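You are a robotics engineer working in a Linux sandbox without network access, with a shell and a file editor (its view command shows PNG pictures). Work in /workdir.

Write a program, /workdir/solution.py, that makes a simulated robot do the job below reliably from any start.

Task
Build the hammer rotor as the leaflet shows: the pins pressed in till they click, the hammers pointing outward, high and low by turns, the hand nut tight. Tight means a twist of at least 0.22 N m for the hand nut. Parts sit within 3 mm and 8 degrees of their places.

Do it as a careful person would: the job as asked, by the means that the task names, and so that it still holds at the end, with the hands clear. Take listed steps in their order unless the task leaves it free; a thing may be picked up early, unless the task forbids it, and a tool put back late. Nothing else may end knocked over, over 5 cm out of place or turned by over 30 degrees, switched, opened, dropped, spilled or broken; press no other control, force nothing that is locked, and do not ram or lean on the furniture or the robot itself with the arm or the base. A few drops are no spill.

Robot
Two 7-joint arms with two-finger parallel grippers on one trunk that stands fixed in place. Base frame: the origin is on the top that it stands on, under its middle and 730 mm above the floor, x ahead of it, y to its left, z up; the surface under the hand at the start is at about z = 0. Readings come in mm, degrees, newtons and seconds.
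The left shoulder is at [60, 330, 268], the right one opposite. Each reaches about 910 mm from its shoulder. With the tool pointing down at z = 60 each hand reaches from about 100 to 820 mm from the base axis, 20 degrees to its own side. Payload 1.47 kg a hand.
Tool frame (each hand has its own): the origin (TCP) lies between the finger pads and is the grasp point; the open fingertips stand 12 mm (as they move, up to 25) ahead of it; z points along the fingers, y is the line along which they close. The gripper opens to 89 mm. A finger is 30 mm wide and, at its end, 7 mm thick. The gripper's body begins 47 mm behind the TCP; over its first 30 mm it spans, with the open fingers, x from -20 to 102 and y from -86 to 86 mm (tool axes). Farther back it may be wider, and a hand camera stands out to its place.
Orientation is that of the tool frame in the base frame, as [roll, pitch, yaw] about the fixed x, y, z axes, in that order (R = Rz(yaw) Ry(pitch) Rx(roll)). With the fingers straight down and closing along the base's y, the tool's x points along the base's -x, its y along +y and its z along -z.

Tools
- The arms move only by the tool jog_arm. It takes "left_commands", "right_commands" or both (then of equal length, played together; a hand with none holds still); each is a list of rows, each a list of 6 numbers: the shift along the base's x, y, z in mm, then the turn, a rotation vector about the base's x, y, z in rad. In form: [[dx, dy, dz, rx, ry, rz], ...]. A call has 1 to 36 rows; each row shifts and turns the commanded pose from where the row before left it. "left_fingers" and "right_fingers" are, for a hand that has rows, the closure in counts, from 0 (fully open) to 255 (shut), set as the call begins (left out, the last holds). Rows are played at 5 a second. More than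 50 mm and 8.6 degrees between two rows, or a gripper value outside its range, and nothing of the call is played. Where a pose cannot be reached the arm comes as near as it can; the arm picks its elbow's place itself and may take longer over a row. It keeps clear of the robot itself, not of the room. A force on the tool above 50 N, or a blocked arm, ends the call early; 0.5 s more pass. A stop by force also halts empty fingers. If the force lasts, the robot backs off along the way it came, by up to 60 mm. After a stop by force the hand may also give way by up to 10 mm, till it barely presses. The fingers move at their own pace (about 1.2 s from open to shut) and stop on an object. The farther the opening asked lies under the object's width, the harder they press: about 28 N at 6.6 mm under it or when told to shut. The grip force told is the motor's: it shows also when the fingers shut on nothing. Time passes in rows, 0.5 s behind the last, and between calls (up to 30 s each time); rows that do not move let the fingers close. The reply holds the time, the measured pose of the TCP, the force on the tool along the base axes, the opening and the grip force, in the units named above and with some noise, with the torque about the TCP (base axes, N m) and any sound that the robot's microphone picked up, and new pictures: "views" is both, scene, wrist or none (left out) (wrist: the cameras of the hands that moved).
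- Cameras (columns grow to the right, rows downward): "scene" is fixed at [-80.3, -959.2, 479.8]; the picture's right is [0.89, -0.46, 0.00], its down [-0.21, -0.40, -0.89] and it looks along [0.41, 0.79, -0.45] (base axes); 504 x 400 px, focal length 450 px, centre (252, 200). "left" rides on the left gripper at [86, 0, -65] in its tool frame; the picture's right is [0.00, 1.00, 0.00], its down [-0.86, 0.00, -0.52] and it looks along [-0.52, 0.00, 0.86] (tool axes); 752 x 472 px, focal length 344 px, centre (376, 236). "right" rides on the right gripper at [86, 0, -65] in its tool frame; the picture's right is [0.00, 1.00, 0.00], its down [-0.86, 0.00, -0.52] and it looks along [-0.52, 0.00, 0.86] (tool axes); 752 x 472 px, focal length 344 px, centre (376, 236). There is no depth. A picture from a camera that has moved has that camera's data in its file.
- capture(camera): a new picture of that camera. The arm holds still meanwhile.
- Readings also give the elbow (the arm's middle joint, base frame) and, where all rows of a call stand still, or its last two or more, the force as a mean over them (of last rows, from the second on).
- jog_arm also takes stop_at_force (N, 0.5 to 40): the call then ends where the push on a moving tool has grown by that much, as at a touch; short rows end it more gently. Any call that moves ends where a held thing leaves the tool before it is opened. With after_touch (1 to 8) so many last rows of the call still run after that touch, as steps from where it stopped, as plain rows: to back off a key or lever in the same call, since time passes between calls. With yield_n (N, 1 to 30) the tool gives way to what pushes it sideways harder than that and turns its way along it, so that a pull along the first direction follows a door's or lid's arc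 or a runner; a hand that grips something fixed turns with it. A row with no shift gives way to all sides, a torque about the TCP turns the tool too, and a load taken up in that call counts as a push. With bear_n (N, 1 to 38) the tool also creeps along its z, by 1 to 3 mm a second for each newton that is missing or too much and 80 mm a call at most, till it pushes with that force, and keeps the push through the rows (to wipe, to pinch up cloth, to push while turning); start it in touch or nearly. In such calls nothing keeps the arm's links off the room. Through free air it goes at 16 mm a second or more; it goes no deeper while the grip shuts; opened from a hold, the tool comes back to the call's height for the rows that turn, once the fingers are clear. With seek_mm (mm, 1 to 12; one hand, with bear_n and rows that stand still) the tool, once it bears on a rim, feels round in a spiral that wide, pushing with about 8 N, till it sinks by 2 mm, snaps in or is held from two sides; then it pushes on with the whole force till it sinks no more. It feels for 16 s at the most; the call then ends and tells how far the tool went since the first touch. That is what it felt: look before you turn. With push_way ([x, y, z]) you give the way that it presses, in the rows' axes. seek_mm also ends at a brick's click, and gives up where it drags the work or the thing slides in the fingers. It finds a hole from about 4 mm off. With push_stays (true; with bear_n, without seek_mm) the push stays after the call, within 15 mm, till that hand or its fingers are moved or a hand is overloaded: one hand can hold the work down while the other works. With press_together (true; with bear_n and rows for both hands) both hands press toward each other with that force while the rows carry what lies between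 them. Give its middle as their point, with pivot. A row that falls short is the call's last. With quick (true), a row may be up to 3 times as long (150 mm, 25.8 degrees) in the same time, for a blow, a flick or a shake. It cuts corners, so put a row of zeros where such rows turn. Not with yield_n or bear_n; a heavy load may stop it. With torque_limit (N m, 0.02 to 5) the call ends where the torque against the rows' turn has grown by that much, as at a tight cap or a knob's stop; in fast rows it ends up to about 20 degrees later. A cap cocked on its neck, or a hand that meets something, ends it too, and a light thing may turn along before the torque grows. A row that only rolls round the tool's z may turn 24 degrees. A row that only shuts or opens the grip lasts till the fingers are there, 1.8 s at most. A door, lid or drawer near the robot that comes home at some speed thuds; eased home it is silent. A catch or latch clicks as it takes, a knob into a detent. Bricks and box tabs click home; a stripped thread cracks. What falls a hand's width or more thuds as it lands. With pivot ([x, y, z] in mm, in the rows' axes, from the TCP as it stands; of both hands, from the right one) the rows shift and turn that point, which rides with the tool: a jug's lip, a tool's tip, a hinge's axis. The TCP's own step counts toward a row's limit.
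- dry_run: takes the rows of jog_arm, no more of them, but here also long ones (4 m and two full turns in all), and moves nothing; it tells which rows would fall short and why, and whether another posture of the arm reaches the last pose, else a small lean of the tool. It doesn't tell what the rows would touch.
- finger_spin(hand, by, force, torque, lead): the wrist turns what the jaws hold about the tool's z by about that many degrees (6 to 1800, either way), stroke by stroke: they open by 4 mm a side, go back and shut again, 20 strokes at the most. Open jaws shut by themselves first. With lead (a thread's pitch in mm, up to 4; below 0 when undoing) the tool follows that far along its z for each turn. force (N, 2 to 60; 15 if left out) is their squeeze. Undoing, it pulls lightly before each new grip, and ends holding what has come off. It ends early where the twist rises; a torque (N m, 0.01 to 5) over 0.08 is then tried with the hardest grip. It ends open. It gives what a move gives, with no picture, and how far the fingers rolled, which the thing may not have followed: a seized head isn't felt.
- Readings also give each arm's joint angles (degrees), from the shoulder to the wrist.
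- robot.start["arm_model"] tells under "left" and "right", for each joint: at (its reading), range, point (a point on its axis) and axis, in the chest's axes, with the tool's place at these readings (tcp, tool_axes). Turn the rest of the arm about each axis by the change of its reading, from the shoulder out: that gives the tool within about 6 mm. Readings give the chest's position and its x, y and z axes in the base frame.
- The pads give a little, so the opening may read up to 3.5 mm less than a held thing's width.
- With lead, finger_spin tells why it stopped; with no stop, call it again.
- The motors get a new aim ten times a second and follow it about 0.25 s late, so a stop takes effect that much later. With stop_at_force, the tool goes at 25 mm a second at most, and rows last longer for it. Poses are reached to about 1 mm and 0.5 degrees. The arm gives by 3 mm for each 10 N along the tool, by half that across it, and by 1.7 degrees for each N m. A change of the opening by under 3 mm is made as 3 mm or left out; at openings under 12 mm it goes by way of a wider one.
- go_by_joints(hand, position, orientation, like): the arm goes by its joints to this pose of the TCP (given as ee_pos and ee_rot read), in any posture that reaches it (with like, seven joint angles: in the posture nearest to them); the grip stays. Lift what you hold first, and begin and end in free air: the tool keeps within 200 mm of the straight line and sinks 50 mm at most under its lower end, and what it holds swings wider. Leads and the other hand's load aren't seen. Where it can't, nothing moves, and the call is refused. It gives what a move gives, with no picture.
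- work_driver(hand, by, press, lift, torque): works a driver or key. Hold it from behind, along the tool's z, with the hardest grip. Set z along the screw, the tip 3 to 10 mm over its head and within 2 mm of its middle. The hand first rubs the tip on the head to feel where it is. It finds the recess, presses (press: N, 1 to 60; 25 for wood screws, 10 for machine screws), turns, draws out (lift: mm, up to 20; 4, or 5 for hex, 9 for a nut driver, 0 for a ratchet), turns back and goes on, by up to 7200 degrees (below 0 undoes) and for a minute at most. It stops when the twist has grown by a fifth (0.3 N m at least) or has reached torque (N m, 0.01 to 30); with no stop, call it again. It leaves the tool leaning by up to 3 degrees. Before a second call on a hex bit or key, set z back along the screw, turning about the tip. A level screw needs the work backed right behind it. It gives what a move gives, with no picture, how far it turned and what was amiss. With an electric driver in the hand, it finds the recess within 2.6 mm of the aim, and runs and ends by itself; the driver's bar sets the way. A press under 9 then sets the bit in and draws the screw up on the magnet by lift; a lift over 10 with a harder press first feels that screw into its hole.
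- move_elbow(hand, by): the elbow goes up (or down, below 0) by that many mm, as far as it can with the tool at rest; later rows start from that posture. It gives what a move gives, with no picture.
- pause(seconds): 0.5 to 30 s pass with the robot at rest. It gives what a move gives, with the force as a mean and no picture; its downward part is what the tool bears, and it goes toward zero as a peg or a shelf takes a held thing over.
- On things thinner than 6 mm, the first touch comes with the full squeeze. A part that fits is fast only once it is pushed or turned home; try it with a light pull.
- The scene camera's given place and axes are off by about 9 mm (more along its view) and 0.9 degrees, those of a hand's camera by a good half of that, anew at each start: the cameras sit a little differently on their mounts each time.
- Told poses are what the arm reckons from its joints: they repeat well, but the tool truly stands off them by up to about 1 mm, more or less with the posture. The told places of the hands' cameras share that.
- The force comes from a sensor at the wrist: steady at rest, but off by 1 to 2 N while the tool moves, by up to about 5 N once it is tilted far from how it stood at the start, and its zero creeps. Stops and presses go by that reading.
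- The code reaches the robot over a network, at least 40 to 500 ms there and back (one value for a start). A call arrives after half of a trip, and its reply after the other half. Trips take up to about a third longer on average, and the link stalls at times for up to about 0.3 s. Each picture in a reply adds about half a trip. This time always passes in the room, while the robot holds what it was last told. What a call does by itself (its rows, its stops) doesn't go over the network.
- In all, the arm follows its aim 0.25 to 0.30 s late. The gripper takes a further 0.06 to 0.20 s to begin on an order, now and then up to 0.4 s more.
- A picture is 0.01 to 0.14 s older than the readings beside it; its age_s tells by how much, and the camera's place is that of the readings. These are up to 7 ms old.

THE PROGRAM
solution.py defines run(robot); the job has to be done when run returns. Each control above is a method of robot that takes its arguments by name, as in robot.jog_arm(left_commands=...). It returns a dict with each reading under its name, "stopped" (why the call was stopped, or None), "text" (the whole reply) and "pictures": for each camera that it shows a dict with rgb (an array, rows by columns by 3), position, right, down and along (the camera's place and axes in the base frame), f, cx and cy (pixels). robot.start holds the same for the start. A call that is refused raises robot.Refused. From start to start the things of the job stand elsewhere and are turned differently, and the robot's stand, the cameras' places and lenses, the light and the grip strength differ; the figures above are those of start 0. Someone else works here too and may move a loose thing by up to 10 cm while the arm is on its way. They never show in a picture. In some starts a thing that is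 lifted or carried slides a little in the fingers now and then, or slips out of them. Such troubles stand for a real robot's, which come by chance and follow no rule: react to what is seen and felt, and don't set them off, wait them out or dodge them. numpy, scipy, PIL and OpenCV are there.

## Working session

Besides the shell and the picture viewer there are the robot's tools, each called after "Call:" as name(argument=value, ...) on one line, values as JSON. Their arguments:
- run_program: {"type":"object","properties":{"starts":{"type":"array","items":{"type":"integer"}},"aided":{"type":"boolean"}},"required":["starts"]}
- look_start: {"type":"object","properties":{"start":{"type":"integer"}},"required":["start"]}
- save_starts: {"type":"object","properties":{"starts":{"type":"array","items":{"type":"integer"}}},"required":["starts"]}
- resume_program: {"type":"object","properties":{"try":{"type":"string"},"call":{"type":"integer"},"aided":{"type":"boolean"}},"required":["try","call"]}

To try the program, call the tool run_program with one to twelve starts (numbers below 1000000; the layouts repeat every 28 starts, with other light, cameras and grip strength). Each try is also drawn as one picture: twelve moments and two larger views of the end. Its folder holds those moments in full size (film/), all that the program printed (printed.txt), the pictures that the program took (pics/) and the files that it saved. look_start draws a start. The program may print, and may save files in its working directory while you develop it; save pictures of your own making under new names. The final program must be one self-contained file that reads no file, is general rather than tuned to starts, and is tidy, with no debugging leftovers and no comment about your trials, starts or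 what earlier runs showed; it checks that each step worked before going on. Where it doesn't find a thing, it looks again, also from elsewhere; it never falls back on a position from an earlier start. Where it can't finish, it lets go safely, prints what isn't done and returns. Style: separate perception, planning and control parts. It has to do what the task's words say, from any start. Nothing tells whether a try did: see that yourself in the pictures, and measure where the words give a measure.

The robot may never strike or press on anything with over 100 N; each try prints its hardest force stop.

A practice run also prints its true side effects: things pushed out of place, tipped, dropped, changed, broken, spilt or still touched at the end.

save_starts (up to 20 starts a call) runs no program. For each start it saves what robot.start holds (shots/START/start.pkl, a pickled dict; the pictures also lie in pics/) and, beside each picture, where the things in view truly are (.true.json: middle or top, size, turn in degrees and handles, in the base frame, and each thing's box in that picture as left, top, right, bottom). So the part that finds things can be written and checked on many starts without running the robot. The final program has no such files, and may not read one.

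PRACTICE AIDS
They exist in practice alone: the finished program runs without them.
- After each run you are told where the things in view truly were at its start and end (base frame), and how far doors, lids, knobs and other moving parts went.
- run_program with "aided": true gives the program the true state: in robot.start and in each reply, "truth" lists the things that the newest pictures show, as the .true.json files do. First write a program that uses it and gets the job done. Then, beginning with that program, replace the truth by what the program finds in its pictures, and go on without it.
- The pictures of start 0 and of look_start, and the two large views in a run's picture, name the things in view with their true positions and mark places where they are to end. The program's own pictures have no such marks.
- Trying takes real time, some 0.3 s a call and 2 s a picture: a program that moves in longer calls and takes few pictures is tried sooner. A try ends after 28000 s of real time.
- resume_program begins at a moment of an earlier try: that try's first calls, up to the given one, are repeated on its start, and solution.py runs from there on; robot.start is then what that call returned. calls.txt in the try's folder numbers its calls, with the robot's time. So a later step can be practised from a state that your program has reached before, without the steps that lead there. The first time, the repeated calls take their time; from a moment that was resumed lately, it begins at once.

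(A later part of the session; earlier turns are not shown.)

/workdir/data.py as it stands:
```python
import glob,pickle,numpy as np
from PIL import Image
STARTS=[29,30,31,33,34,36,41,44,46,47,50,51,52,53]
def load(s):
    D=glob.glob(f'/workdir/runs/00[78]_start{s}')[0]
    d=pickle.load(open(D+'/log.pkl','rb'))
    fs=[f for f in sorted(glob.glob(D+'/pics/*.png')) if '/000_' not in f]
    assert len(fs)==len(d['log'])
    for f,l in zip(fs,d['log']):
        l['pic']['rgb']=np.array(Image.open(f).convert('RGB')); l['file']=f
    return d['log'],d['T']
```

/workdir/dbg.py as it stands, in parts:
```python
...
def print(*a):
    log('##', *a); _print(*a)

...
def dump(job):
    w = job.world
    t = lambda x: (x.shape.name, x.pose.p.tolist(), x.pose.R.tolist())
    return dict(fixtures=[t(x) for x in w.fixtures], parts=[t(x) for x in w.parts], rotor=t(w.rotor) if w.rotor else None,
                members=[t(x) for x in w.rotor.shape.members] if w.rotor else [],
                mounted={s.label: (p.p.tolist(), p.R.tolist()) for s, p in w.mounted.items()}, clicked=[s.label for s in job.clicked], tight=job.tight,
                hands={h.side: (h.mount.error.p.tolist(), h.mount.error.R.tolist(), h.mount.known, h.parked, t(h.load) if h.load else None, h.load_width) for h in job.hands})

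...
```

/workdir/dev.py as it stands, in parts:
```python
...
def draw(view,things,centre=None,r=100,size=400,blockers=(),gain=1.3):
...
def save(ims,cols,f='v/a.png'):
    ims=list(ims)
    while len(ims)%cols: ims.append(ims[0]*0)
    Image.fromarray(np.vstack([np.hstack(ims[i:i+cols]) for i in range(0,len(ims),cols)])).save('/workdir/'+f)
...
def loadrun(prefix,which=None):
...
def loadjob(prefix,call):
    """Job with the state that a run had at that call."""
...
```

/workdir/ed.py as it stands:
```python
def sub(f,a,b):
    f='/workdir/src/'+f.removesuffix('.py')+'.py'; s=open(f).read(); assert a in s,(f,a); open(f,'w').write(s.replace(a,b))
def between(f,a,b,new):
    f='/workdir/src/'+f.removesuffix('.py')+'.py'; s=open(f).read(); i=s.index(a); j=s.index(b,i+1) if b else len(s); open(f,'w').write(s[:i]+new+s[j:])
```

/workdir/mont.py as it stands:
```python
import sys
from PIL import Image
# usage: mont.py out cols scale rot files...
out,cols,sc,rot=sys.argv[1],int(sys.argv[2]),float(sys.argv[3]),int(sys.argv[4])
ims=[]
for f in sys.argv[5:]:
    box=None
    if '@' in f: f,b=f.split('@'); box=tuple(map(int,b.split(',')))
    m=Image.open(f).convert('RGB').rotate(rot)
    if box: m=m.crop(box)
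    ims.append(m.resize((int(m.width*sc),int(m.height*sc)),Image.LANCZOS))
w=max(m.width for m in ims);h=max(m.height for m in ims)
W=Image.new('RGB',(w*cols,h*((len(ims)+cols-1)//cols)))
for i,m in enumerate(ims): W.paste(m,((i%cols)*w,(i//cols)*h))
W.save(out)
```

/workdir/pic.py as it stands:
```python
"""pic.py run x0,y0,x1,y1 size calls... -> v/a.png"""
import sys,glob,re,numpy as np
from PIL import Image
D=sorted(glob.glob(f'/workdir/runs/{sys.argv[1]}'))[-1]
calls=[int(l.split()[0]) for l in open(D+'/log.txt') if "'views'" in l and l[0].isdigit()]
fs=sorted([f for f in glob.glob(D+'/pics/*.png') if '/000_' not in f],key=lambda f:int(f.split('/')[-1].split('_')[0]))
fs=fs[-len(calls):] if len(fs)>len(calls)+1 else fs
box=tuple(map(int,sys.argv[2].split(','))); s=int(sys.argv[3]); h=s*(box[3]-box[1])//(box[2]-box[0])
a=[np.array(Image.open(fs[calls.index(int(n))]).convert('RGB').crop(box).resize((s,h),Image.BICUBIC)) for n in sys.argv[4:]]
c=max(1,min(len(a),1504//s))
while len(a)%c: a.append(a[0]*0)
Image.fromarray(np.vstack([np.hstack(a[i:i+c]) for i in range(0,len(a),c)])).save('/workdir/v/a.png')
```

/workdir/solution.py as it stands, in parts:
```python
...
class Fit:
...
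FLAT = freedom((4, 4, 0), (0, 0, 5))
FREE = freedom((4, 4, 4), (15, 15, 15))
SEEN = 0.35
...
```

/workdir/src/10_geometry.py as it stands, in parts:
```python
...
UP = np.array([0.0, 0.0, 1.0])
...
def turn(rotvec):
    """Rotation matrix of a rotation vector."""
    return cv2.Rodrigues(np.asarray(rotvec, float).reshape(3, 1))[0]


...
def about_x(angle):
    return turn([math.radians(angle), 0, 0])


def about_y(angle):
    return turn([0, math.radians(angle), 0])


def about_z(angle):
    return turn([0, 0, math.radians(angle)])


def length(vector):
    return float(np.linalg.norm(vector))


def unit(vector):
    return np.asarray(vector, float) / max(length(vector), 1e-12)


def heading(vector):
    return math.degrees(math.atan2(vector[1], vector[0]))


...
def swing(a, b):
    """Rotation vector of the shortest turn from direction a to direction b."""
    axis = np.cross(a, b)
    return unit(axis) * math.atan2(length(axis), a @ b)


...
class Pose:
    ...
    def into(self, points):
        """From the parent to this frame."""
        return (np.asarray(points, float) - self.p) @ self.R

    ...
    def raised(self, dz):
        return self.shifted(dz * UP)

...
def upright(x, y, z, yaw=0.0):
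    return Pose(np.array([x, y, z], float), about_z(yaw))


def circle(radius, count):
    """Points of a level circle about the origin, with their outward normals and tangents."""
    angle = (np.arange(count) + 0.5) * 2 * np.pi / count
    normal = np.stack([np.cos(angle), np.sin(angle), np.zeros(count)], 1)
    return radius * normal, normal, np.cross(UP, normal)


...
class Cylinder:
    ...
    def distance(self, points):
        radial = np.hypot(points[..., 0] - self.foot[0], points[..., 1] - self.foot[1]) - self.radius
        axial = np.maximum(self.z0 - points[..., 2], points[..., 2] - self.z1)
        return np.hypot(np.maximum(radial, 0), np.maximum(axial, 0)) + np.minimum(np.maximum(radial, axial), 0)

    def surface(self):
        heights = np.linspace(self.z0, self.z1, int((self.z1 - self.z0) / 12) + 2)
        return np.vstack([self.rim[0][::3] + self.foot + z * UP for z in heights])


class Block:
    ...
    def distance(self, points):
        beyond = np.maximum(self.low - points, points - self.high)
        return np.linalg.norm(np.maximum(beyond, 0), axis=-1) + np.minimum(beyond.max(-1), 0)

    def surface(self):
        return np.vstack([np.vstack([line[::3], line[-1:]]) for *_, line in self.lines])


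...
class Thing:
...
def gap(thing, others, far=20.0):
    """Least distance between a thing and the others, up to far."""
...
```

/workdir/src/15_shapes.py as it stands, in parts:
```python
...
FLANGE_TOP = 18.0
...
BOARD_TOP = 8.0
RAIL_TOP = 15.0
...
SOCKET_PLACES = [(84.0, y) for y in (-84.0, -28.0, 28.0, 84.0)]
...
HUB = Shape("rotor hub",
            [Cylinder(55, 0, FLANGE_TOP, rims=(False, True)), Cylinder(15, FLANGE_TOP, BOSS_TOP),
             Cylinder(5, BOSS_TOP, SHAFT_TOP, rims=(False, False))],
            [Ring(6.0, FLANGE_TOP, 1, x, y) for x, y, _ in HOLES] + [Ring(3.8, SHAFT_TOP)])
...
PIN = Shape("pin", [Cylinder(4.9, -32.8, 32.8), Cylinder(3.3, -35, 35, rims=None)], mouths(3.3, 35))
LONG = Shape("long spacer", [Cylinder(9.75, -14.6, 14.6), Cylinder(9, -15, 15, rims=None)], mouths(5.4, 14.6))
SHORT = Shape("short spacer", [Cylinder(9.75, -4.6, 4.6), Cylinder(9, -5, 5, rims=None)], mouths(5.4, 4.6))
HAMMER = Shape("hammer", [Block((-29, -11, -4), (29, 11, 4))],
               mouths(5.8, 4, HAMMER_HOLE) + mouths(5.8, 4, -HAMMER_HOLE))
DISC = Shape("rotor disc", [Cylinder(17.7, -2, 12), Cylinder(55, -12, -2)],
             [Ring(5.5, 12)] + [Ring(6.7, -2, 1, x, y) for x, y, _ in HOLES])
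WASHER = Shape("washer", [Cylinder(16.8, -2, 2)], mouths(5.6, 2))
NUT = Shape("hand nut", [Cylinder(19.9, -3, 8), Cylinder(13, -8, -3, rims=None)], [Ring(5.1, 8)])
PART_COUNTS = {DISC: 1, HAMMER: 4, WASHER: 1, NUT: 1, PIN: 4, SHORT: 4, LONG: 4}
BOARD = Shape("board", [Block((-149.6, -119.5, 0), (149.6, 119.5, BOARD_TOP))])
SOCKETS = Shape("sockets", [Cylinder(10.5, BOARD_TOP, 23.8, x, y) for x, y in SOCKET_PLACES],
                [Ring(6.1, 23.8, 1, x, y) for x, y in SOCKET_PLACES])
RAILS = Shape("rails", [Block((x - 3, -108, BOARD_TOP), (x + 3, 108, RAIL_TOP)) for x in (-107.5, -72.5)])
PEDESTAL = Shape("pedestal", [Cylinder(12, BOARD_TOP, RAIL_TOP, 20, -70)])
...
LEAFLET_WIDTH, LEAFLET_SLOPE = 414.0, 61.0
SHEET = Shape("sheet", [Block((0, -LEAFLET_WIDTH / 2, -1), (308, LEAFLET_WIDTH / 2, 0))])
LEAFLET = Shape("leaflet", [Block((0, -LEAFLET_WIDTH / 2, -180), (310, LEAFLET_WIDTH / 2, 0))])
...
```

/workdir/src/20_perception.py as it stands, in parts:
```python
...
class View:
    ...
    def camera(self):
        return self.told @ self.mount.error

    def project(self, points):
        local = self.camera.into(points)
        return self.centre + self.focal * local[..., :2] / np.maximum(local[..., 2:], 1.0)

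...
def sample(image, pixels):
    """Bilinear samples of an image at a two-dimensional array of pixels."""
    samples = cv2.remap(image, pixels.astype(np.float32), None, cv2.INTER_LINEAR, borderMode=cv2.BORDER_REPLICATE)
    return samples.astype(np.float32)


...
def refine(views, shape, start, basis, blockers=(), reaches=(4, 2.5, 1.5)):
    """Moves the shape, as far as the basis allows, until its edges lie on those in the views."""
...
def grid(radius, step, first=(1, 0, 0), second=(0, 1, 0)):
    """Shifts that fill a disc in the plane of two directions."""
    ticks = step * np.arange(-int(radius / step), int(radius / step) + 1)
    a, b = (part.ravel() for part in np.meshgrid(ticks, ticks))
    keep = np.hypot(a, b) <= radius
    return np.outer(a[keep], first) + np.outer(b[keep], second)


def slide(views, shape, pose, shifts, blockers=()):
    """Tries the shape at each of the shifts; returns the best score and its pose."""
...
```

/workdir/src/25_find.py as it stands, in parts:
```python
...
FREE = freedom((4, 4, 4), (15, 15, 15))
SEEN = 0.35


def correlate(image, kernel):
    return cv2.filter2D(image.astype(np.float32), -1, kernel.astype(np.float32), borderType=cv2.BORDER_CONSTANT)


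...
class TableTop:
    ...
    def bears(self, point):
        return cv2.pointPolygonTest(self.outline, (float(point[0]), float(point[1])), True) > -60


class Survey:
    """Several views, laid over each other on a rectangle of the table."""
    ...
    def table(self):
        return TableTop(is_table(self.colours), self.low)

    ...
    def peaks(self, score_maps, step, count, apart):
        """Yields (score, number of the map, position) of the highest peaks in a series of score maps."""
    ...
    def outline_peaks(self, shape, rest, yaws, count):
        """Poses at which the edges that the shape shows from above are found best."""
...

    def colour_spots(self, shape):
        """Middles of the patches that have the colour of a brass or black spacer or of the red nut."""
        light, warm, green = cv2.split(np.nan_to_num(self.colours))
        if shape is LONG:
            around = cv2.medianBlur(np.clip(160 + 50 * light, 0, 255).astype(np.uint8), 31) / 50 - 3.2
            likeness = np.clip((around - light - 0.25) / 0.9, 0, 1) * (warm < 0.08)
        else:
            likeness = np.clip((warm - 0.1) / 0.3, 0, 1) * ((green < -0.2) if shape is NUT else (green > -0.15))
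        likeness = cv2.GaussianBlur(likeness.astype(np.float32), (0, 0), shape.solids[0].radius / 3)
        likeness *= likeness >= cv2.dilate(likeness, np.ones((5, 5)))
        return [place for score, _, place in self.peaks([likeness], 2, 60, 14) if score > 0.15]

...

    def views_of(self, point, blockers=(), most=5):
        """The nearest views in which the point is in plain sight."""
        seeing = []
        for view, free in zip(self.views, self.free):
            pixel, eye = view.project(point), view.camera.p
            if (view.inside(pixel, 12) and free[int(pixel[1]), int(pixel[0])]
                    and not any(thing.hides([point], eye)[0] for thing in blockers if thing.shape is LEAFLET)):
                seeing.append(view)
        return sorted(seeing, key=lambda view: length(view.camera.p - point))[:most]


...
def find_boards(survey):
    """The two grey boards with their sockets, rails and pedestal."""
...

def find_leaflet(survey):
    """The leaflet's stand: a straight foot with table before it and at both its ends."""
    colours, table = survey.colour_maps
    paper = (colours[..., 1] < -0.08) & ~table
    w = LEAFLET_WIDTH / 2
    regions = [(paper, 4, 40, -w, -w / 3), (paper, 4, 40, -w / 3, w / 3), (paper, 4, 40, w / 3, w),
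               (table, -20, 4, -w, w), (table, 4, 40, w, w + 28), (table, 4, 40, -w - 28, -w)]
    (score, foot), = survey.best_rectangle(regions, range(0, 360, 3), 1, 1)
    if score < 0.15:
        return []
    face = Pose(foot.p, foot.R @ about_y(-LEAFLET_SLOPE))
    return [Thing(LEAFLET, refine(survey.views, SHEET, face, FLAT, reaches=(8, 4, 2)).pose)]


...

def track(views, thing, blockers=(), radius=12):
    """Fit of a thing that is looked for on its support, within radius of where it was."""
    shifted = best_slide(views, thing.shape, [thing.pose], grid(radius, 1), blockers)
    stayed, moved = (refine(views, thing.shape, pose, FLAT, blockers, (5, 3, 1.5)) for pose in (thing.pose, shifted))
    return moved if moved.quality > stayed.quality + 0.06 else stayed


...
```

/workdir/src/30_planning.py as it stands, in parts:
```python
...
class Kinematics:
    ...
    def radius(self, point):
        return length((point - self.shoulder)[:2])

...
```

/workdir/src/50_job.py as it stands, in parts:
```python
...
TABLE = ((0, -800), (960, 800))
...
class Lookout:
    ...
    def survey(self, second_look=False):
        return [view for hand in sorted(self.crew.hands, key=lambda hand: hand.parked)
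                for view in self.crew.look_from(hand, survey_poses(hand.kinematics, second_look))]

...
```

View /workdir/v/a.png

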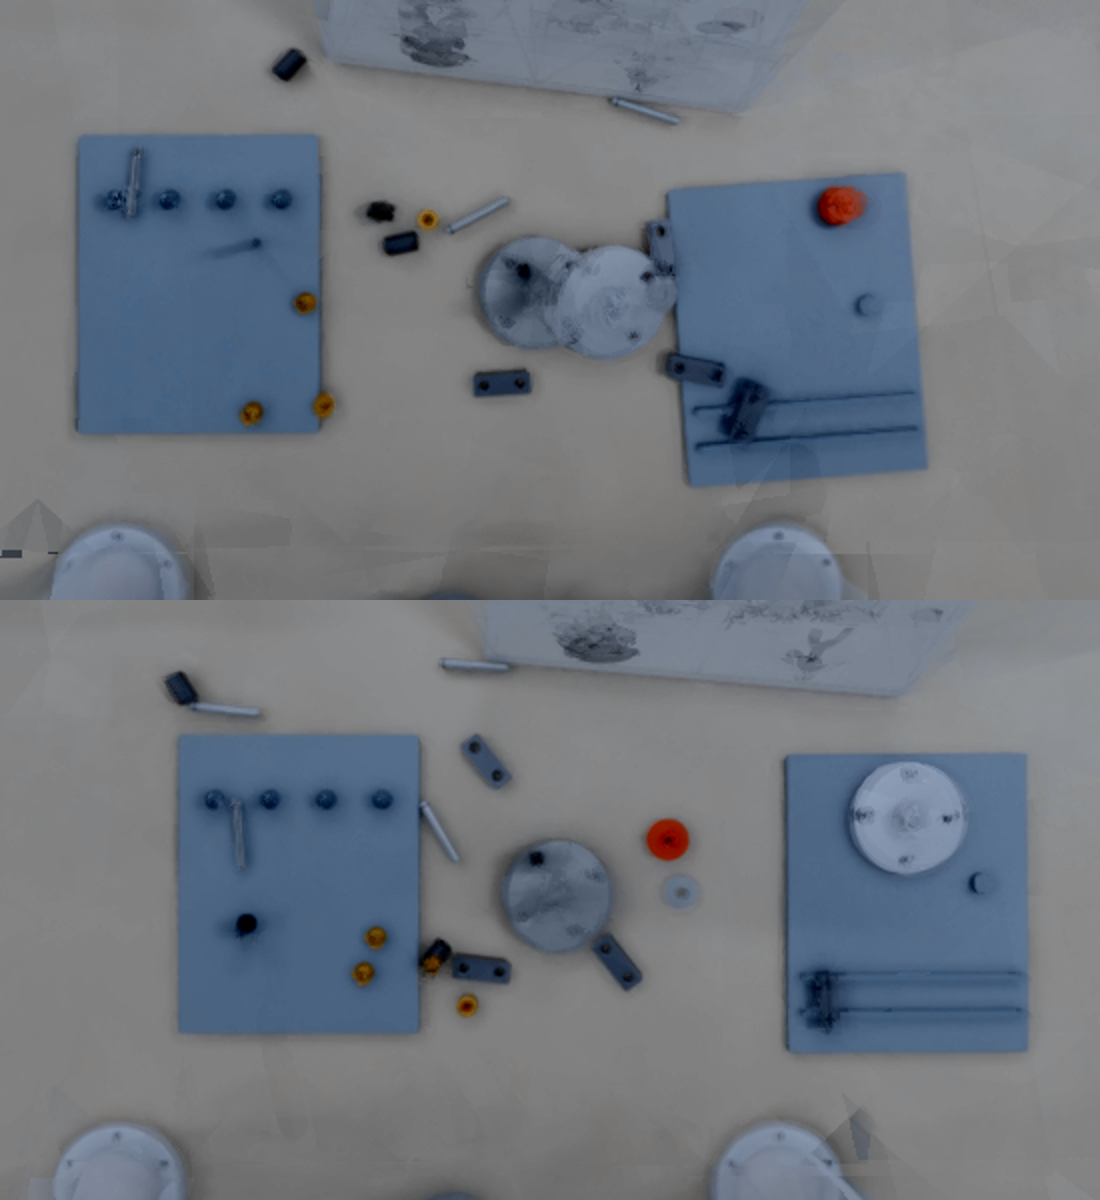

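```bash
cd /workdir
python3 - <<'E'
from ed import *
between('25_find','    def colour_spots','    def views_of','''    def likeness(self, colour):
        """From 0 to 1 for each cell: how clearly it is "brass", "red", "dark", or "gleam" (a thin bright streak)."""
        light, warm, green = cv2.split(np.nan_to_num(self.colours))
        if colour == "gleam":
            brush = cv2.getStructuringElement(cv2.MORPH_ELLIPSE, (7, 7))
            return np.clip(cv2.morphologyEx(light, cv2.MORPH_TOPHAT, brush) / 0.4, 0, 1)
        if colour == "dark":
            around = cv2.medianBlur(np.clip(160 + 50 * light, 0, 255).astype(np.uint8), 41) / np.float32(50) - 3.2
            return np.clip((around - light - 0.25) / 0.9, 0, 1) * (warm < 0.08)
        return np.clip((warm - 0.1) / 0.3, 0, 1) * ((green < -0.2) if colour == "red" else (green > -0.15))

    def spots(self, colour, radius):
        """Level poses at the middles of the patches of that colour and about that radius."""
        likeness = cv2.GaussianBlur(self.likeness(colour), (0, 0), radius / 3)
        likeness *= likeness >= cv2.dilate(likeness, np.ones((5, 5)))
        return [upright(*place, 0) for score, _, place in self.peaks([likeness], 2, 80, 14) if score > 0.15]

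    def streaks(self, colour, half_length, half_width):
        """Level poses along the streaks of that colour and about that size."""
        mask, x, y = np.sqrt(self.likeness(colour)), half_length, half_width
        regions = [(mask, -x, -x / 3, -y, y), (mask, -x / 3, x / 3, -y, y), (mask, x / 3, x, -y, y),
                   (1 - 0.7 * mask, -x, x, y + 2, y + 8), (1 - 0.7 * mask, -x, x, -y - 8, -y - 2),
                   (1 - 0.7 * mask, x + 3, x + 13, -y, y), (1 - 0.7 * mask, -x - 13, -x - 3, -y, y)]
        return [pose for _, pose in self.best_rectangle(regions, range(0, 180, 6), 60, 16, step=2)]

    def best_rectangle(self, regions, yaws, count, apart, step=4):
        """Poses at which each (mask, x0, x1, y0, y1) of the regions is filled best by its mask, with their scores."""
        half = int(max(math.hypot(max(map(abs, r[1:3])), max(map(abs, r[3:]))) for r in regions) / step) + 1
        ticks = step * np.arange(-half, half + 1.0)
        cells = np.stack([*np.meshgrid(ticks, ticks, indexing="ij"), np.zeros((len(ticks),) * 2)], -1)
        masks = [mask[::step // 2, ::step // 2] for mask, *_ in regions]

        def scores(yaw):
            x, y, _ = np.moveaxis(cells @ about_z(yaw), -1, 0)
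            kernels = [(x >= x0) & (x <= x1) & (y >= y0) & (y <= y1) for _, x0, x1, y0, y1 in regions]
            return math.prod(correlate(mask, kernel / kernel.sum()) for mask, kernel in zip(masks, kernels))

        return [(score, upright(*place, 0, yaws[layer]))
                for score, layer, place in self.peaks(map(scores, yaws), step, count, apart)]

''')
sub('25_find','def find_leaflet(survey):','def find_leaflet(survey, boards):')
between('25_find','    (score, foot), =','def track(','''    for score, foot in survey.best_rectangle(regions, range(0, 360, 3), 8, 100):
        if score > 0.1 and all(board.distance(foot.out([20, 0, 0])) > 0 for board in boards):
            face = Pose(foot.p, foot.R @ about_y(-LEAFLET_SLOPE))
            return [Thing(LEAFLET, refine(survey.views, SHEET, face, FLAT, reaches=(8, 4, 2)).pose)]
    return []


def find_fixtures(survey):
    boards = find_boards(survey)
    return boards + find_leaflet(survey, boards)


def supports(things):
    """Those of the things, and of the rotor's members, that have a level top: each with the height of that top."""
    tops = {BOARD: BOARD_TOP, RAILS: RAIL_TOP, PEDESTAL: RAIL_TOP}
    found = [(thing, tops[thing.shape]) for thing in things if thing.shape in tops]
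    tops = {HUB: FLANGE_TOP, HAMMER: HAMMER.top, DISC: DISC.solids[1].z1}
    return found + [(Thing(member.shape, thing.pose @ member.pose), round(member.pose.p[2] + tops[member.shape]))
                    for thing in things if isinstance(thing.shape, Group)
                    for member in thing.shape.members if member.shape in tops]


def support_heights(points, things):
    """For each point, the height of the top that a part would lie on there."""
    flat = np.asarray(points) * [1, 1, 0]
    return np.max([flat[..., 2]] + [z * (thing.distance(flat + (z - 2) * UP) < 0) for thing, z in supports(things)], axis=0)


def lowest(shape, pose):
    return pose.out(shape.surface)[:, 2].min()


def laid(shape, spot, turns, things):
    """The part in each of the turns, on each of the tops near the spot."""
    heights = set(support_heights(spot.p + grid(shape.extent + 6, 5), things))
    poses = [Pose(spot.p * [1, 1, 0], spot.R @ R) for R in turns]
    return [pose.raised(z - lowest(shape, pose)) for pose in poses for z in heights]


def tipped(tilts, step=15):
    """Turns by each of the tilts, to sides that are about a step apart."""
    return [about_z(yaw) @ about_y(tilt) @ about_z(-yaw) for tilt in tilts
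            for yaw in np.linspace(0, 360, int(360 * math.sin(math.radians(tilt)) / step) + 1, endpoint=False)]


def usual_poses(survey, shape, fixtures):
    """Yields groups of poses; each group holds the ways in which a part may have been laid out at one place."""
    if shape is PIN:
        for rack in (thing for thing in fixtures if thing.shape is SOCKETS):
            yield from ([rack.pose @ upright(x, y, BOARD_TOP - PIN.bottom)] for x, y in SOCKET_PLACES)
    elif shape in COLOURS:
        boards = [thing for thing in fixtures if thing.shape is BOARD]
        turns = [np.eye(3)] + [about_z(yaw) @ about_y(90) for yaw in range(0, 180, 15)]
        for spot in survey.spots(COLOURS[shape], shape.solids[0].radius):
            ring = 20 * circle(1, 24)[0]
            downhill = -support_heights(spot.p + ring, boards) @ ring
            yield laid(shape, spot, turns, boards) + [
                Pose(spot.p + z * UP, about_z(heading(downhill)) @ about_y(tilt))
                for tilt, z in LEANING_ON_BOARD[shape] if length(downhill) > 1]
    else:
        rest = upright(0, 0, (BOARD_TOP if shape is DISC else RAIL_TOP) - shape.bottom)
        yield from ([pose] for pose in survey.outline_peaks(shape, rest, YAWS[shape], PART_COUNTS[shape] + 3))


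def fallen_poses(survey, shape, things):
    """Like usual_poses, for a part that has fallen and may lean on anything."""
    def free(spots, most=6):
        return itertools.islice((spot for spot in spots if is_free(survey, spot.p, things)), most)

    if shape is PIN:
        searches = [(free(survey.streaks("gleam", 32, 2.5)), [about_y(tilt) for tilt in range(50, 131, 5)]),
                    (free(survey.spots("dark", 5), 30), [np.eye(3)])]
    elif shape is HAMMER:
        searches = [(free(survey.streaks("dark", 28, 10)),
                     [about_z(yaw) @ about_y(pitch) @ about_x(roll) for yaw, pitch, roll
                      in itertools.product((-7, 0, 7), range(-27, 28, 9), (-40, -20, 0, 20, 40, 90))])]
    else:
        searches = []
        if shape in COLOURS:
            turns = tipped(range(0, 181 if shape is NUT else 91, 18), 18)
            searches.append((free(survey.spots(COLOURS[shape], shape.solids[0].radius), 10), turns))
        if shape in YAWS:
            turns = tipped((0, 7, 14, 21), 7) if shape is DISC else tipped((0, 15, 30))
            for z in {0, 4, 12} | {z for _, z in supports(things)}:
                searches.append((free(survey.outline_peaks(shape, upright(0, 0, z - shape.bottom), YAWS[shape], 5), 2), turns))
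    return (laid(shape, spot, turns, things) for spots, turns in searches for spot in spots)


def is_free(survey, point, things):
    """Whether a place is on the table and not taken by one of the things."""
    over = point * [1, 1, 0] + (support_heights(point, things) + 3) * UP
    return survey.table.bears(point) and all(min(thing.distance(np.array([over, over + 7 * UP]))) > 0
                                             for thing in things if thing.shape is not SOCKETS)


def along_pin(views, pose, heights, sideways=0.0):
    """Lightness, for each view, of the pin's near side at those heights on it and so far off its axis."""
    rows = []
    for view in views:
        toward = unit(pose.into(view.camera.p) * [1, 1, 0])
        points = np.outer(heights, UP) + 4.9 * toward + sideways * np.cross(UP, toward)
        rows.append(sample(view.tones, view.project(pose.out(points))[None])[0, :, 0] / TONE_UNIT)
    return np.array(rows)


def gleam(views, pose):
    """From 0 to 1: how much of a lying pin's back is brighter than both its flanks."""
    left, back, right = (np.array([along_pin(views, pose, range(-26, 27, 4), side) for side in sides])
                         for sides in ((-6.5, -5), (-1.5, 0, 1.5), (5, 6.5)))
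    return np.clip((back.max(0) - np.maximum(left.min(0), right.min(0))) / 0.2, 0, 1).mean()


def ring_down(views, pose):
    """The pose of a pin, turned end for end if need be, so that the dark snap ring is at its foot."""
    def shade(pose):
        line = along_pin(views, pose, np.arange(-33.5, -25, 0.75))
        return (line[:, 3:-3] - np.minimum(line[:, :-6], line[:, 6:])).min(1).sum()

    return min(pose, Pose(pose.p, pose.R @ about_x(180)), key=shade)


def settle(views, shape, pose, blockers):
    """Fits a part freely, then sets it on the top that bears it; squarely, unless something props it up."""
    pose = refine(views, shape, pose, FREE, blockers, (3, 2, 1.5)).pose
    axis = pose.R[:, 2]
    square = np.sign(axis[2]) * UP if pose.tilt < 45 else unit(axis * [1, 1, 0])
    props = [thing for thing in blockers if thing.surface()[:, 2].max() > lowest(shape, pose) + 4.5]
    heights = set(support_heights(pose.out(shape.surface), blockers))
    fits = []
    for R, bonus in [(turn(swing(axis, square)) @ pose.R, 0.05)] + [(pose.R, 0.0)] * bool(gap(Thing(shape, pose), props) < 4):
        foot = lowest(shape, Pose(pose.p, R))
        rise = min((z - foot for z in heights), key=abs)
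        fit = refine(views, shape, Pose(pose.p + rise * (rise > -4) * UP, R), FLAT, blockers, (2, 1.5))
        fits.append((fit.quality + bonus, fit))
    fit = max(fits, key=lambda rated: rated[0])[1]
    if shape is PIN and fit.pose.tilt > 30:
        return Fit(ring_down(views, fit.pose), fit.quality * (0.5 + gleam(views, fit.pose)), fit.points)
    return fit


def overlaps(thing, others):
    """Whether the thing would stick deep in one of the others."""
    points = np.vstack([thing.surface(), thing.pose.p])
    return any(other.distance(points).min() < -3.0 or thing.distance(other.pose.p) < 1.0
               for other in others if not (thing.shape is PIN and other.shape is SOCKETS))


def find_parts(survey, shape, groups, things, wanted, doubts=()):
    """Up to so many parts of one shape, besides the things known; a place that proved wrong before counts less."""
    fits = []
    for poses in groups:
        views = survey.views_of(poses[0].p, things)
        if len(views) >= 2 and is_free(survey, poses[0].p, things):
            shifts = grid(10 if len(poses) > 1 else 3, 1.25)
            tried = sorted((slide(views, shape, pose, shifts) for pose in poses), key=lambda result: -result[0])
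            fits += [settle(views, shape, pose, things) for score, pose in tried[:3] if score > 0.2]

    def merit(fit):
        return fit.quality * fit.points / (fit.points + 20) - 0.1 * sum(length(fit.pose.p - place) < 10 for place in doubts)

    found = []
    for fit in sorted(fits, key=merit, reverse=True):
        part = Thing(shape, fit.pose)
        if len(found) < wanted and fit.quality > SEEN and fit.points > 50 and not overlaps(part, things + found):
            found.append(part)
    return found


''')
sub('25_find','''SEEN = 0.35
''','''SEEN = 0.35
COLOURS = {SHORT: "brass", LONG: "dark", NUT: "red"}
YAWS = {DISC: range(0, 90, 5), HAMMER: range(0, 180, 5), WASHER: [0], NUT: [0]}
# Tilts and heights at which a round part leans on the edge of a board.
LEANING_ON_BOARD = {SHORT: ((26, 9.3), (38, 10)), LONG: ((-72, 15),), NUT: ((18, 13),)}
''')
E
cat > t17.py <<'E'
from dev import *
import pickle
run=sys.argv[1]
R=pickle.load(open(f'runs/{run}/rec.pkl','rb'))['rec']
ns=[r['n'] for r in R if r['tag']=='view']; d=[r['n'] for r in R if r['tag'] in('dropped','recover')][0]
V=list(loadrun(run,[n for n in ns if n>d][:19]).values())
job=loadjob(run,d); w=job.world
s=Survey(V,*TABLE); parts=[]
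_settle=settle; FITS=[]
def settle(*a):
    f=_settle(*a); FITS.append(f); return f
for th,shape in itertools.product((0,1),PART_COUNTS):
    n=PART_COUNTS[shape]-sum(p.shape is shape for p in parts)-sum(q.shape is shape for q in w.mounted)
    if not n: continue
    things=w.fixtures+[w.rotor]+parts; t=time.time(); FITS.clear()
    new=find_parts(s,shape,fallen_poses(s,shape,things) if th else usual_poses(s,shape,w.fixtures),things,n); parts+=new
    q=lambda p:[f for f in FITS if f.pose is p.pose][0]
    rest=sorted([f for f in FITS if f.points>50 and not overlaps(Thing(shape,f.pose),things+new)],key=lambda f:-f.quality)[:2]
    S=lambda f:'%s T%d q%.2f'%(f.pose.p.round().astype(int),f.pose.tilt,f.quality)
    print(th,shape.name,n,'%.0fs'%(time.time()-t),*[S(q(p)) for p in new],'| next',*map(S,rest))
pickle.dump([(p.shape.name,p.pose.p,p.pose.R) for p in parts],open(f'v/parts_{run}.pkl','wb'))
ims=[]
for p in parts:
    v=s.views_of(p.pose.p,w.fixtures)[0]; im=draw(v,[p],p.pose.p,50,200)
    if p.shape is PIN: cv2.circle(im,tuple((100+2*(v.project(p.pose.out([0,0,-42]))-v.project(p.pose.p).round())).astype(int).tolist()),3,(255,0,0),-1)
    ims.append(im)
save(ims,7,f'v/{run}.png')
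E
(python3 t17.py 020_start59 > v/o1.txt 2>&1 &  python3 t17.py 020_start80 >v/o2.txt 2>&1; wait); cat v/o1.txt v/o2.txt;  python3 mont.py v/a.png 1 1 0 v/020_start59.png v/020_start80.png
```

```text
Traceback (most recent call last):
  File "/workdir/t17.py", line 20, in <module>
    print(th,shape.name,n,'%.0fs'%(time.time()-t),*[S(q(p)) for p in new],'| next',*map(S,rest))
                                                      ~^^^
  File "/workdir/t17.py", line 17, in <lambda>
    q=lambda p:[f for f in FITS if f.pose is p.pose][0]
               ~~~~~~~~~~~~~~~~~~~~~~~~~~~~~~~~~~~~~^^^
IndexError: list index out of range
Traceback (most recent call last):
  File "/workdir/t17.py", line 20, in <module>
    print(th,shape.name,n,'%.0fs'%(time.time()-t),*[S(q(p)) for p in new],'| next',*map(S,rest))
                                                      ~^^^
  File "/workdir/t17.py", line 17, in <lambda>
    q=lambda p:[f for f in FITS if f.pose is p.pose][0]
               ~~~~~~~~~~~~~~~~~~~~~~~~~~~~~~~~~~~~~^^^
IndexError: list index out of range
```

View /workdir/v/a.png

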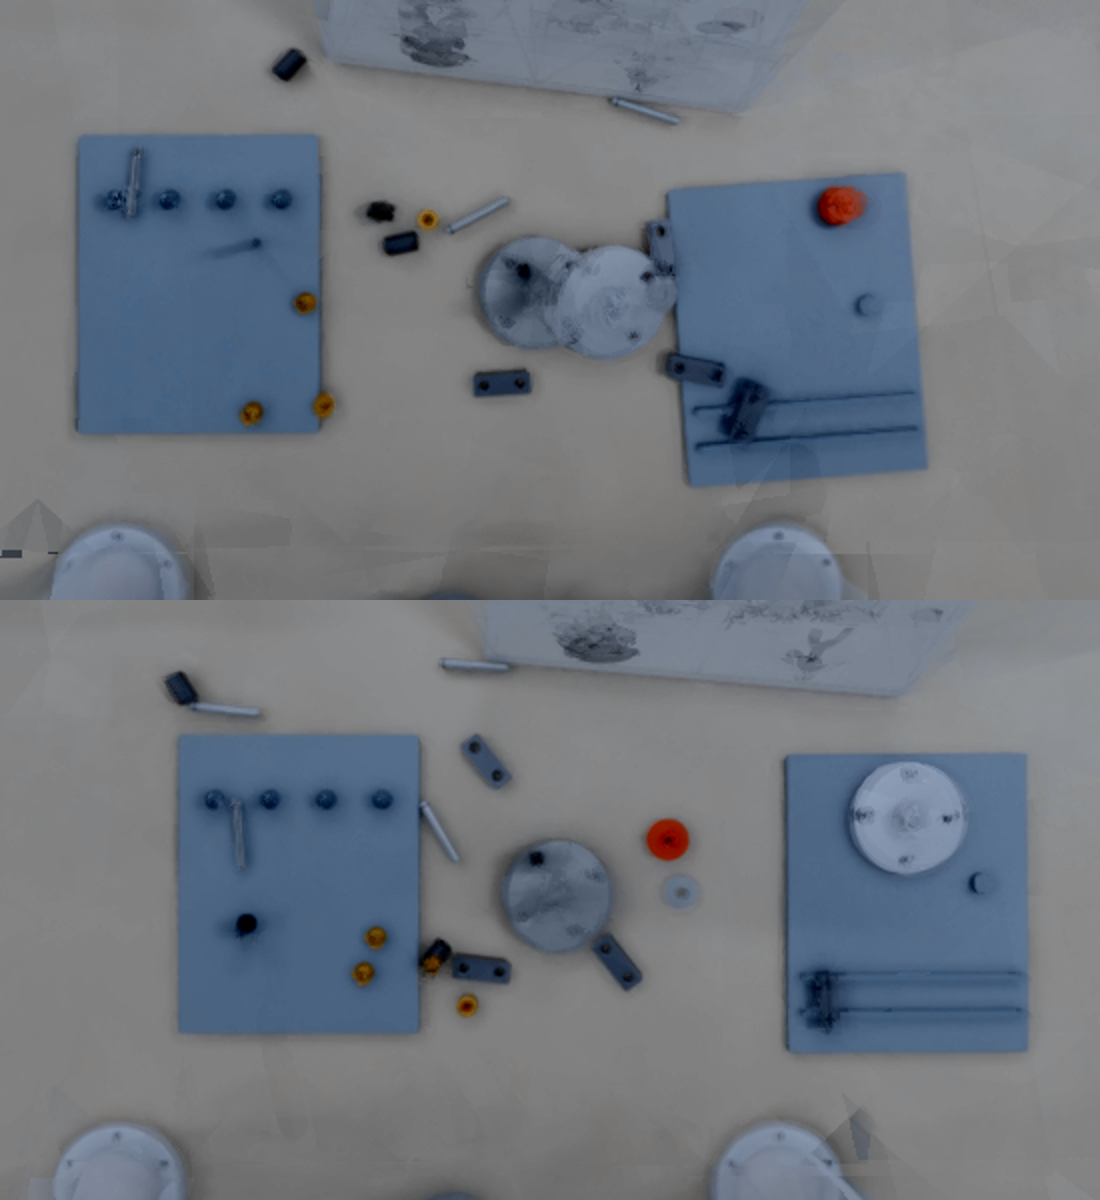

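```bash
cd /workdir && sed -i 's/^    f=_settle(\*a); FITS.append(f); return f/&\nimport dev; dev.settle=settle/' t17.py && (python3 t17.py 020_start59 > v/o1.txt 2>&1 &  python3 t17.py 020_start80 >v/o2.txt 2>&1; wait); cat v/o1.txt v/o2.txt | tr -s ' ';  python3 mont.py v/a.png 1 1 0 v/020_start59.png v/020_start80.png
```

```text
0 rotor disc 1 3s [ 350 -163 30] T0 q0.37 | next
0 hammer 4 4s [ 281 -246 12] T0 q0.72 [ 244 -295 19] T0 q0.68 [ 401 -213 16] T0 q0.48 | next [ 624 -721 20] T0 q0.26
0 washer 1 1s [238 196 15] T0 q0.44 | next [347 143 15] T0 q0.39 [ 442 -386 17] T0 q0.22
0 hand nut 1 0s [ 443 -387 16] T0 q0.79 | next
0 pin 4 0s | next
0 short spacer 4 2s [429 21 5] T0 q0.79 [347 143 13] T0 q0.75 [244 125 9] T35 q0.74 | next
0 long spacer 4 5s [438 67 15] T0 q0.79 [381 -76 33] T0 q0.77 [584 159 9] T90 q0.74 [406 47 9] T90 q0.65 | next [ 381 -211 11] T86 q0.65 [264 -39 10] T90 q0.32
1 hammer 1 5s [264 -53 4] T0 q0.75 | next
1 pin 4 6s [ 537 -199 5] T90 q0.79 [462 313 13] T90 q0.61 | next
1 short spacer 1 1s | next
0 rotor disc 1 3s [ 431 -453 20] T0 q0.73 | next
0 hammer 4 4s [ 253 -374 19] T0 q0.71 [ 273 -391 19] T0 q0.42 [ 235 -393 19] T0 q0.40 | next [295 76 18] T0 q0.29
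0 washer 1 1s [314 72 15] T0 q0.43 | next [278 84 15] T0 q0.40 [ 409 -218 15] T0 q0.34
0 hand nut 1 0s [ 409 -220 8] T0 q0.58 | next
0 pin 4 0s | next
0 short spacer 4 1s [278 84 13] T0 q0.83 [242 -18 5] T0 q0.81 | next [292 21 8] T26 q0.34 [291 20 8] T22 q0.34
0 long spacer 4 6s [392 -88 33] T0 q0.87 [326 202 23] T0 q0.81 [560 267 10] T90 q0.65 [290 15 15] T0 q0.56 | next [ 297 -160 9] T90 q0.42 [ 297 -160 10] T90 q0.41
1 hammer 1 10s [487 -37 4] T0 q0.83 | next [ 286 -168 4] T0 q0.78 [ 285 -168 4] T0 q0.78
1 pin 4 7s [539 224 5] T90 q0.83 [583 -26 5] T90 q0.72 [414 208 13] T90 q0.68 [415 7 5] T90 q0.67 | next [ 300 -145 55] T0 q0.22
1 short spacer 2 1s | next
```

```bash
cd /workdir && python3 - <<'E'
from ed import *
between('25_find','def find_parts(','def track(','''def sightings(survey, shape, groups, things, doubts):
    """Yields (merit, part) for the best fits in each group of poses; a place that proved wrong before counts less."""
    for poses in groups:
        views = survey.views_of(poses[0].p, things)
        if len(views) >= 2 and is_free(survey, poses[0].p, things):
            shifts = grid(10 if len(poses) > 1 else 3, 1.25)
            tried = sorted((slide(views, shape, pose, shifts) for pose in poses), key=lambda result: -result[0])
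            for fit in (settle(views, shape, pose, things) for score, pose in tried[:3] if score > 0.17):
                if fit.quality > SEEN and fit.points > 50:
                    doubt = 0.1 * sum(length(fit.pose.p - place) < 10 for place in doubts)
                    yield fit.quality * fit.points / (fit.points + 20) - doubt, Thing(shape, fit.pose)


def find_parts(survey, things, wanted, known=(), doubts=()):
    """The wanted number of loose parts of each shape; the search widens until all are seen clearly."""
    def lacks(parts, shape):
        return sum(part.shape is shape for part in parts) < wanted[shape]

    def choose(least):
        parts = []
        for merit, part in sorted(seen, key=lambda sighting: -sighting[0]):
            if merit > least and lacks(parts, part.shape) and not overlaps(part, things + parts):
                parts.append(part)
        return parts

    def last_poses(survey, shape, things):
        return [[part.pose] for part in known if part.shape is shape]

    seen, clear = [], []
    for search, shape in itertools.product((last_poses, usual_poses, fallen_poses), wanted):
        if lacks(clear, shape):
            seen += sightings(survey, shape, search(survey, shape, things + clear), things + clear, doubts)
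            clear = choose(CLEARLY_SEEN)
    return choose(-math.inf)


''')
sub('25_find','''SEEN = 0.35
''','''SEEN = 0.35
CLEARLY_SEEN = 0.5
''')
sub('25_find','def usual_poses(survey, shape, fixtures):','def usual_poses(survey, shape, things):')
sub('25_find','for rack in (thing for thing in fixtures if thing.shape is SOCKETS)','for rack in (thing for thing in things if thing.shape is SOCKETS)')
sub('25_find','boards = [thing for thing in fixtures if thing.shape is BOARD]','boards = [thing for thing in things if thing.shape is BOARD]')
E
cat > t17.py <<'E'
from dev import *
import pickle,dev
for run in sys.argv[1:]:
    R=pickle.load(open(f'runs/{run}/rec.pkl','rb'))['rec']
    ns=[r['n'] for r in R if r['tag']=='view']; ds=[r['n'] for r in R if r['tag'] in('dropped','recover')]
    d=ds[0] if ds else 0
    V=list(loadrun(run,[n for n in ns if n>d][:19 if d else 16]).values())
    job=loadjob(run,d or 86); w=job.world
    s=Survey(V,*TABLE); SEEN_=[]
    def sp(survey,shape,*a):
        t=time.time(); r=list(sightings(survey,shape,*a)); SEEN_.extend(r); print(shape.name[:7],'%.0fs'%(time.time()-t),end=' '); return r
    dev.sightings=sp
    w.fixtures=w.body+find_fixtures(s); things=w.fixtures+[w.rotor]
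    parts=find_parts(s,things,{sh:n-sum(q.shape is sh for q in w.mounted) for sh,n in PART_COUNTS.items()}); print()
    S=lambda m,p:'%s T%d m%.2f'%(p.pose.p.round().astype(int),p.pose.tilt,m)
    for sh in PART_COUNTS:
        l=sorted([x for x in SEEN_ if x[1].shape is sh],key=lambda x:-x[0])
        print(' ',sh.name,*[S(*x) for x in l if x[1] in parts],'| next',*[S(*x) for x in l if not overlaps(x[1],things+parts)][:1])
    pickle.dump([(p.shape.name,p.pose.p,p.pose.R) for p in parts],open(f'v/parts_{run}.pkl','wb'))
    ims=[]
    for p in parts:
        v=s.views_of(p.pose.p,w.fixtures)[0]; im=draw(v,[p],p.pose.p,50,200)
        if p.shape is PIN: cv2.circle(im,tuple((100+2*(v.project(p.pose.out([0,0,-42]))-v.project(p.pose.p).round())).astype(int).tolist()),3,(255,0,0),-1)
        ims.append(im)
    save(ims,7,f'v/{run}.png')
E
(python3 t17.py 020_start59 019_start5 > v/o1.txt 2>&1 &  python3 t17.py 020_start80 020_start82 >v/o2.txt 2>&1; wait); cat v/o1.txt v/o2.txt | tr -s ' ';  python3 mont.py v/a.png 1 1 0 v/020_start59.png v/020_start80.png
```

```text
rotor d 0s hammer 0s washer 0s hand nu 0s pin 0s short s 0s long sp 0s rotor d 2s hammer 4s washer 1s hand nu 0s pin 0s short s 2s long sp 6s rotor d 18s hammer 1s washer 2s pin 1s 
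 rotor disc [ 350 -163 25] T13 m0.67 | next
 hammer [264 -53 4] T0 m0.73 [ 281 -246 12] T0 m0.70 [ 244 -295 19] T0 m0.66 [ 401 -213 17] T0 m0.45 | next
 washer | next
 hand nut [ 443 -387 16] T0 m0.75 | next
 pin [ 537 -199 5] T90 m0.75 [462 313 13] T90 m0.58 | next
 short spacer [238 196 13] T0 m0.79 [429 21 5] T0 m0.75 [347 143 13] T0 m0.71 [244 125 9] T35 m0.69 | next
 long spacer [438 67 15] T0 m0.75 [381 -76 33] T0 m0.73 [584 159 9] T90 m0.69 [406 47 9] T90 m0.61 | next
rotor d 0s hammer 0s washer 0s hand nu 0s pin 0s short s 0s long sp 0s rotor d 2s hammer 4s washer 1s hand nu 0s pin 0s short s 2s long sp 6s pin 1s 
 rotor disc [ 343 -453 20] T0 m0.63 | next
 hammer [ 254 -661 19] T0 m0.66 [ 244 -605 19] T0 m0.62 [ 225 -495 19] T0 m0.62 [ 235 -550 19] T0 m0.61 | next [ 230 -625 19] T0 m0.38
 washer [ 360 -628 18] T0 m0.76 | next
 hand nut [ 434 -641 16] T0 m0.77 | next
 pin [485 68 13] T90 m0.55 [451 134 43] T0 m0.43 | next
 short spacer [178 -64 5] T0 m0.66 [225 154 13] T0 m0.66 [269 179 8] T25 m0.64 [210 87 10] T45 m0.53 | next
 long spacer [503 -11 23] T0 m0.80 [416 154 23] T0 m0.72 [508 65 23] T0 m0.66 [338 -95 9] T90 m0.66 | next
rotor d 0s hammer 0s washer 0s hand nu 0s pin 0s short s 0s long sp 0s rotor d 2s hammer 4s washer 1s hand nu 0s pin 0s short s 1s long sp 6s hammer 6s washer 3s pin 3s short s 0s 
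 rotor disc [ 431 -453 20] T0 m0.73 | next
 hammer [487 -37 4] T0 m0.80 [ 286 -168 4] T0 m0.76 [278 -33 4] T0 m0.74 [ 253 -374 19] T0 m0.69 | next [ 273 -391 19] T0 m0.40
 washer [ 355 -233 2] T0 m0.74 | next [449 67 10] T0 m0.34
 hand nut [ 409 -220 8] T0 m0.55 | next
 pin [539 224 5] T90 m0.79 [583 -26 5] T90 m0.69 [414 208 13] T90 m0.65 [415 7 5] T90 m0.64 | next
 short spacer [313 72 13] T0 m0.79 [278 84 13] T0 m0.78 [242 -18 5] T0 m0.76 | next
 long spacer [392 -88 33] T0 m0.83 [326 202 23] T0 m0.77 [560 267 10] T90 m0.62 [290 15 15] T0 m0.53 | next
rotor d 0s hammer 0s washer 0s hand nu 0s pin 0s short s 0s long sp 0s rotor d 2s hammer 4s washer 1s hand nu 0s pin 0s short s 1s long sp 4s pin 0s 
 rotor disc [ 454 -389 20] T0 m0.69 | next
 hammer [ 283 -373 19] T0 m0.72 [ 281 -429 19] T0 m0.67 [ 279 -541 19] T0 m0.65 [ 280 -485 19] T0 m0.65 | next [ 301 -391 19] T0 m0.42
 washer [ 389 -530 17] T0 m0.77 | next
 hand nut [ 469 -531 16] T0 m0.77 | next
 pin [463 52 43] T0 m0.49 [456 220 43] T0 m0.44 [461 108 43] T0 m0.44 [458 164 43] T0 m0.42 | next
 short spacer [282 120 13] T0 m0.74 [181 64 5] T0 m0.71 [226 228 13] T0 m0.68 [123 92 5] T0 m0.62 | next [226 228 5] T0 m0.43
 long spacer [513 250 23] T0 m0.81 [430 97 23] T0 m0.75 [323 228 23] T0 m0.72 [361 277 9] T90 m0.65 | next
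```

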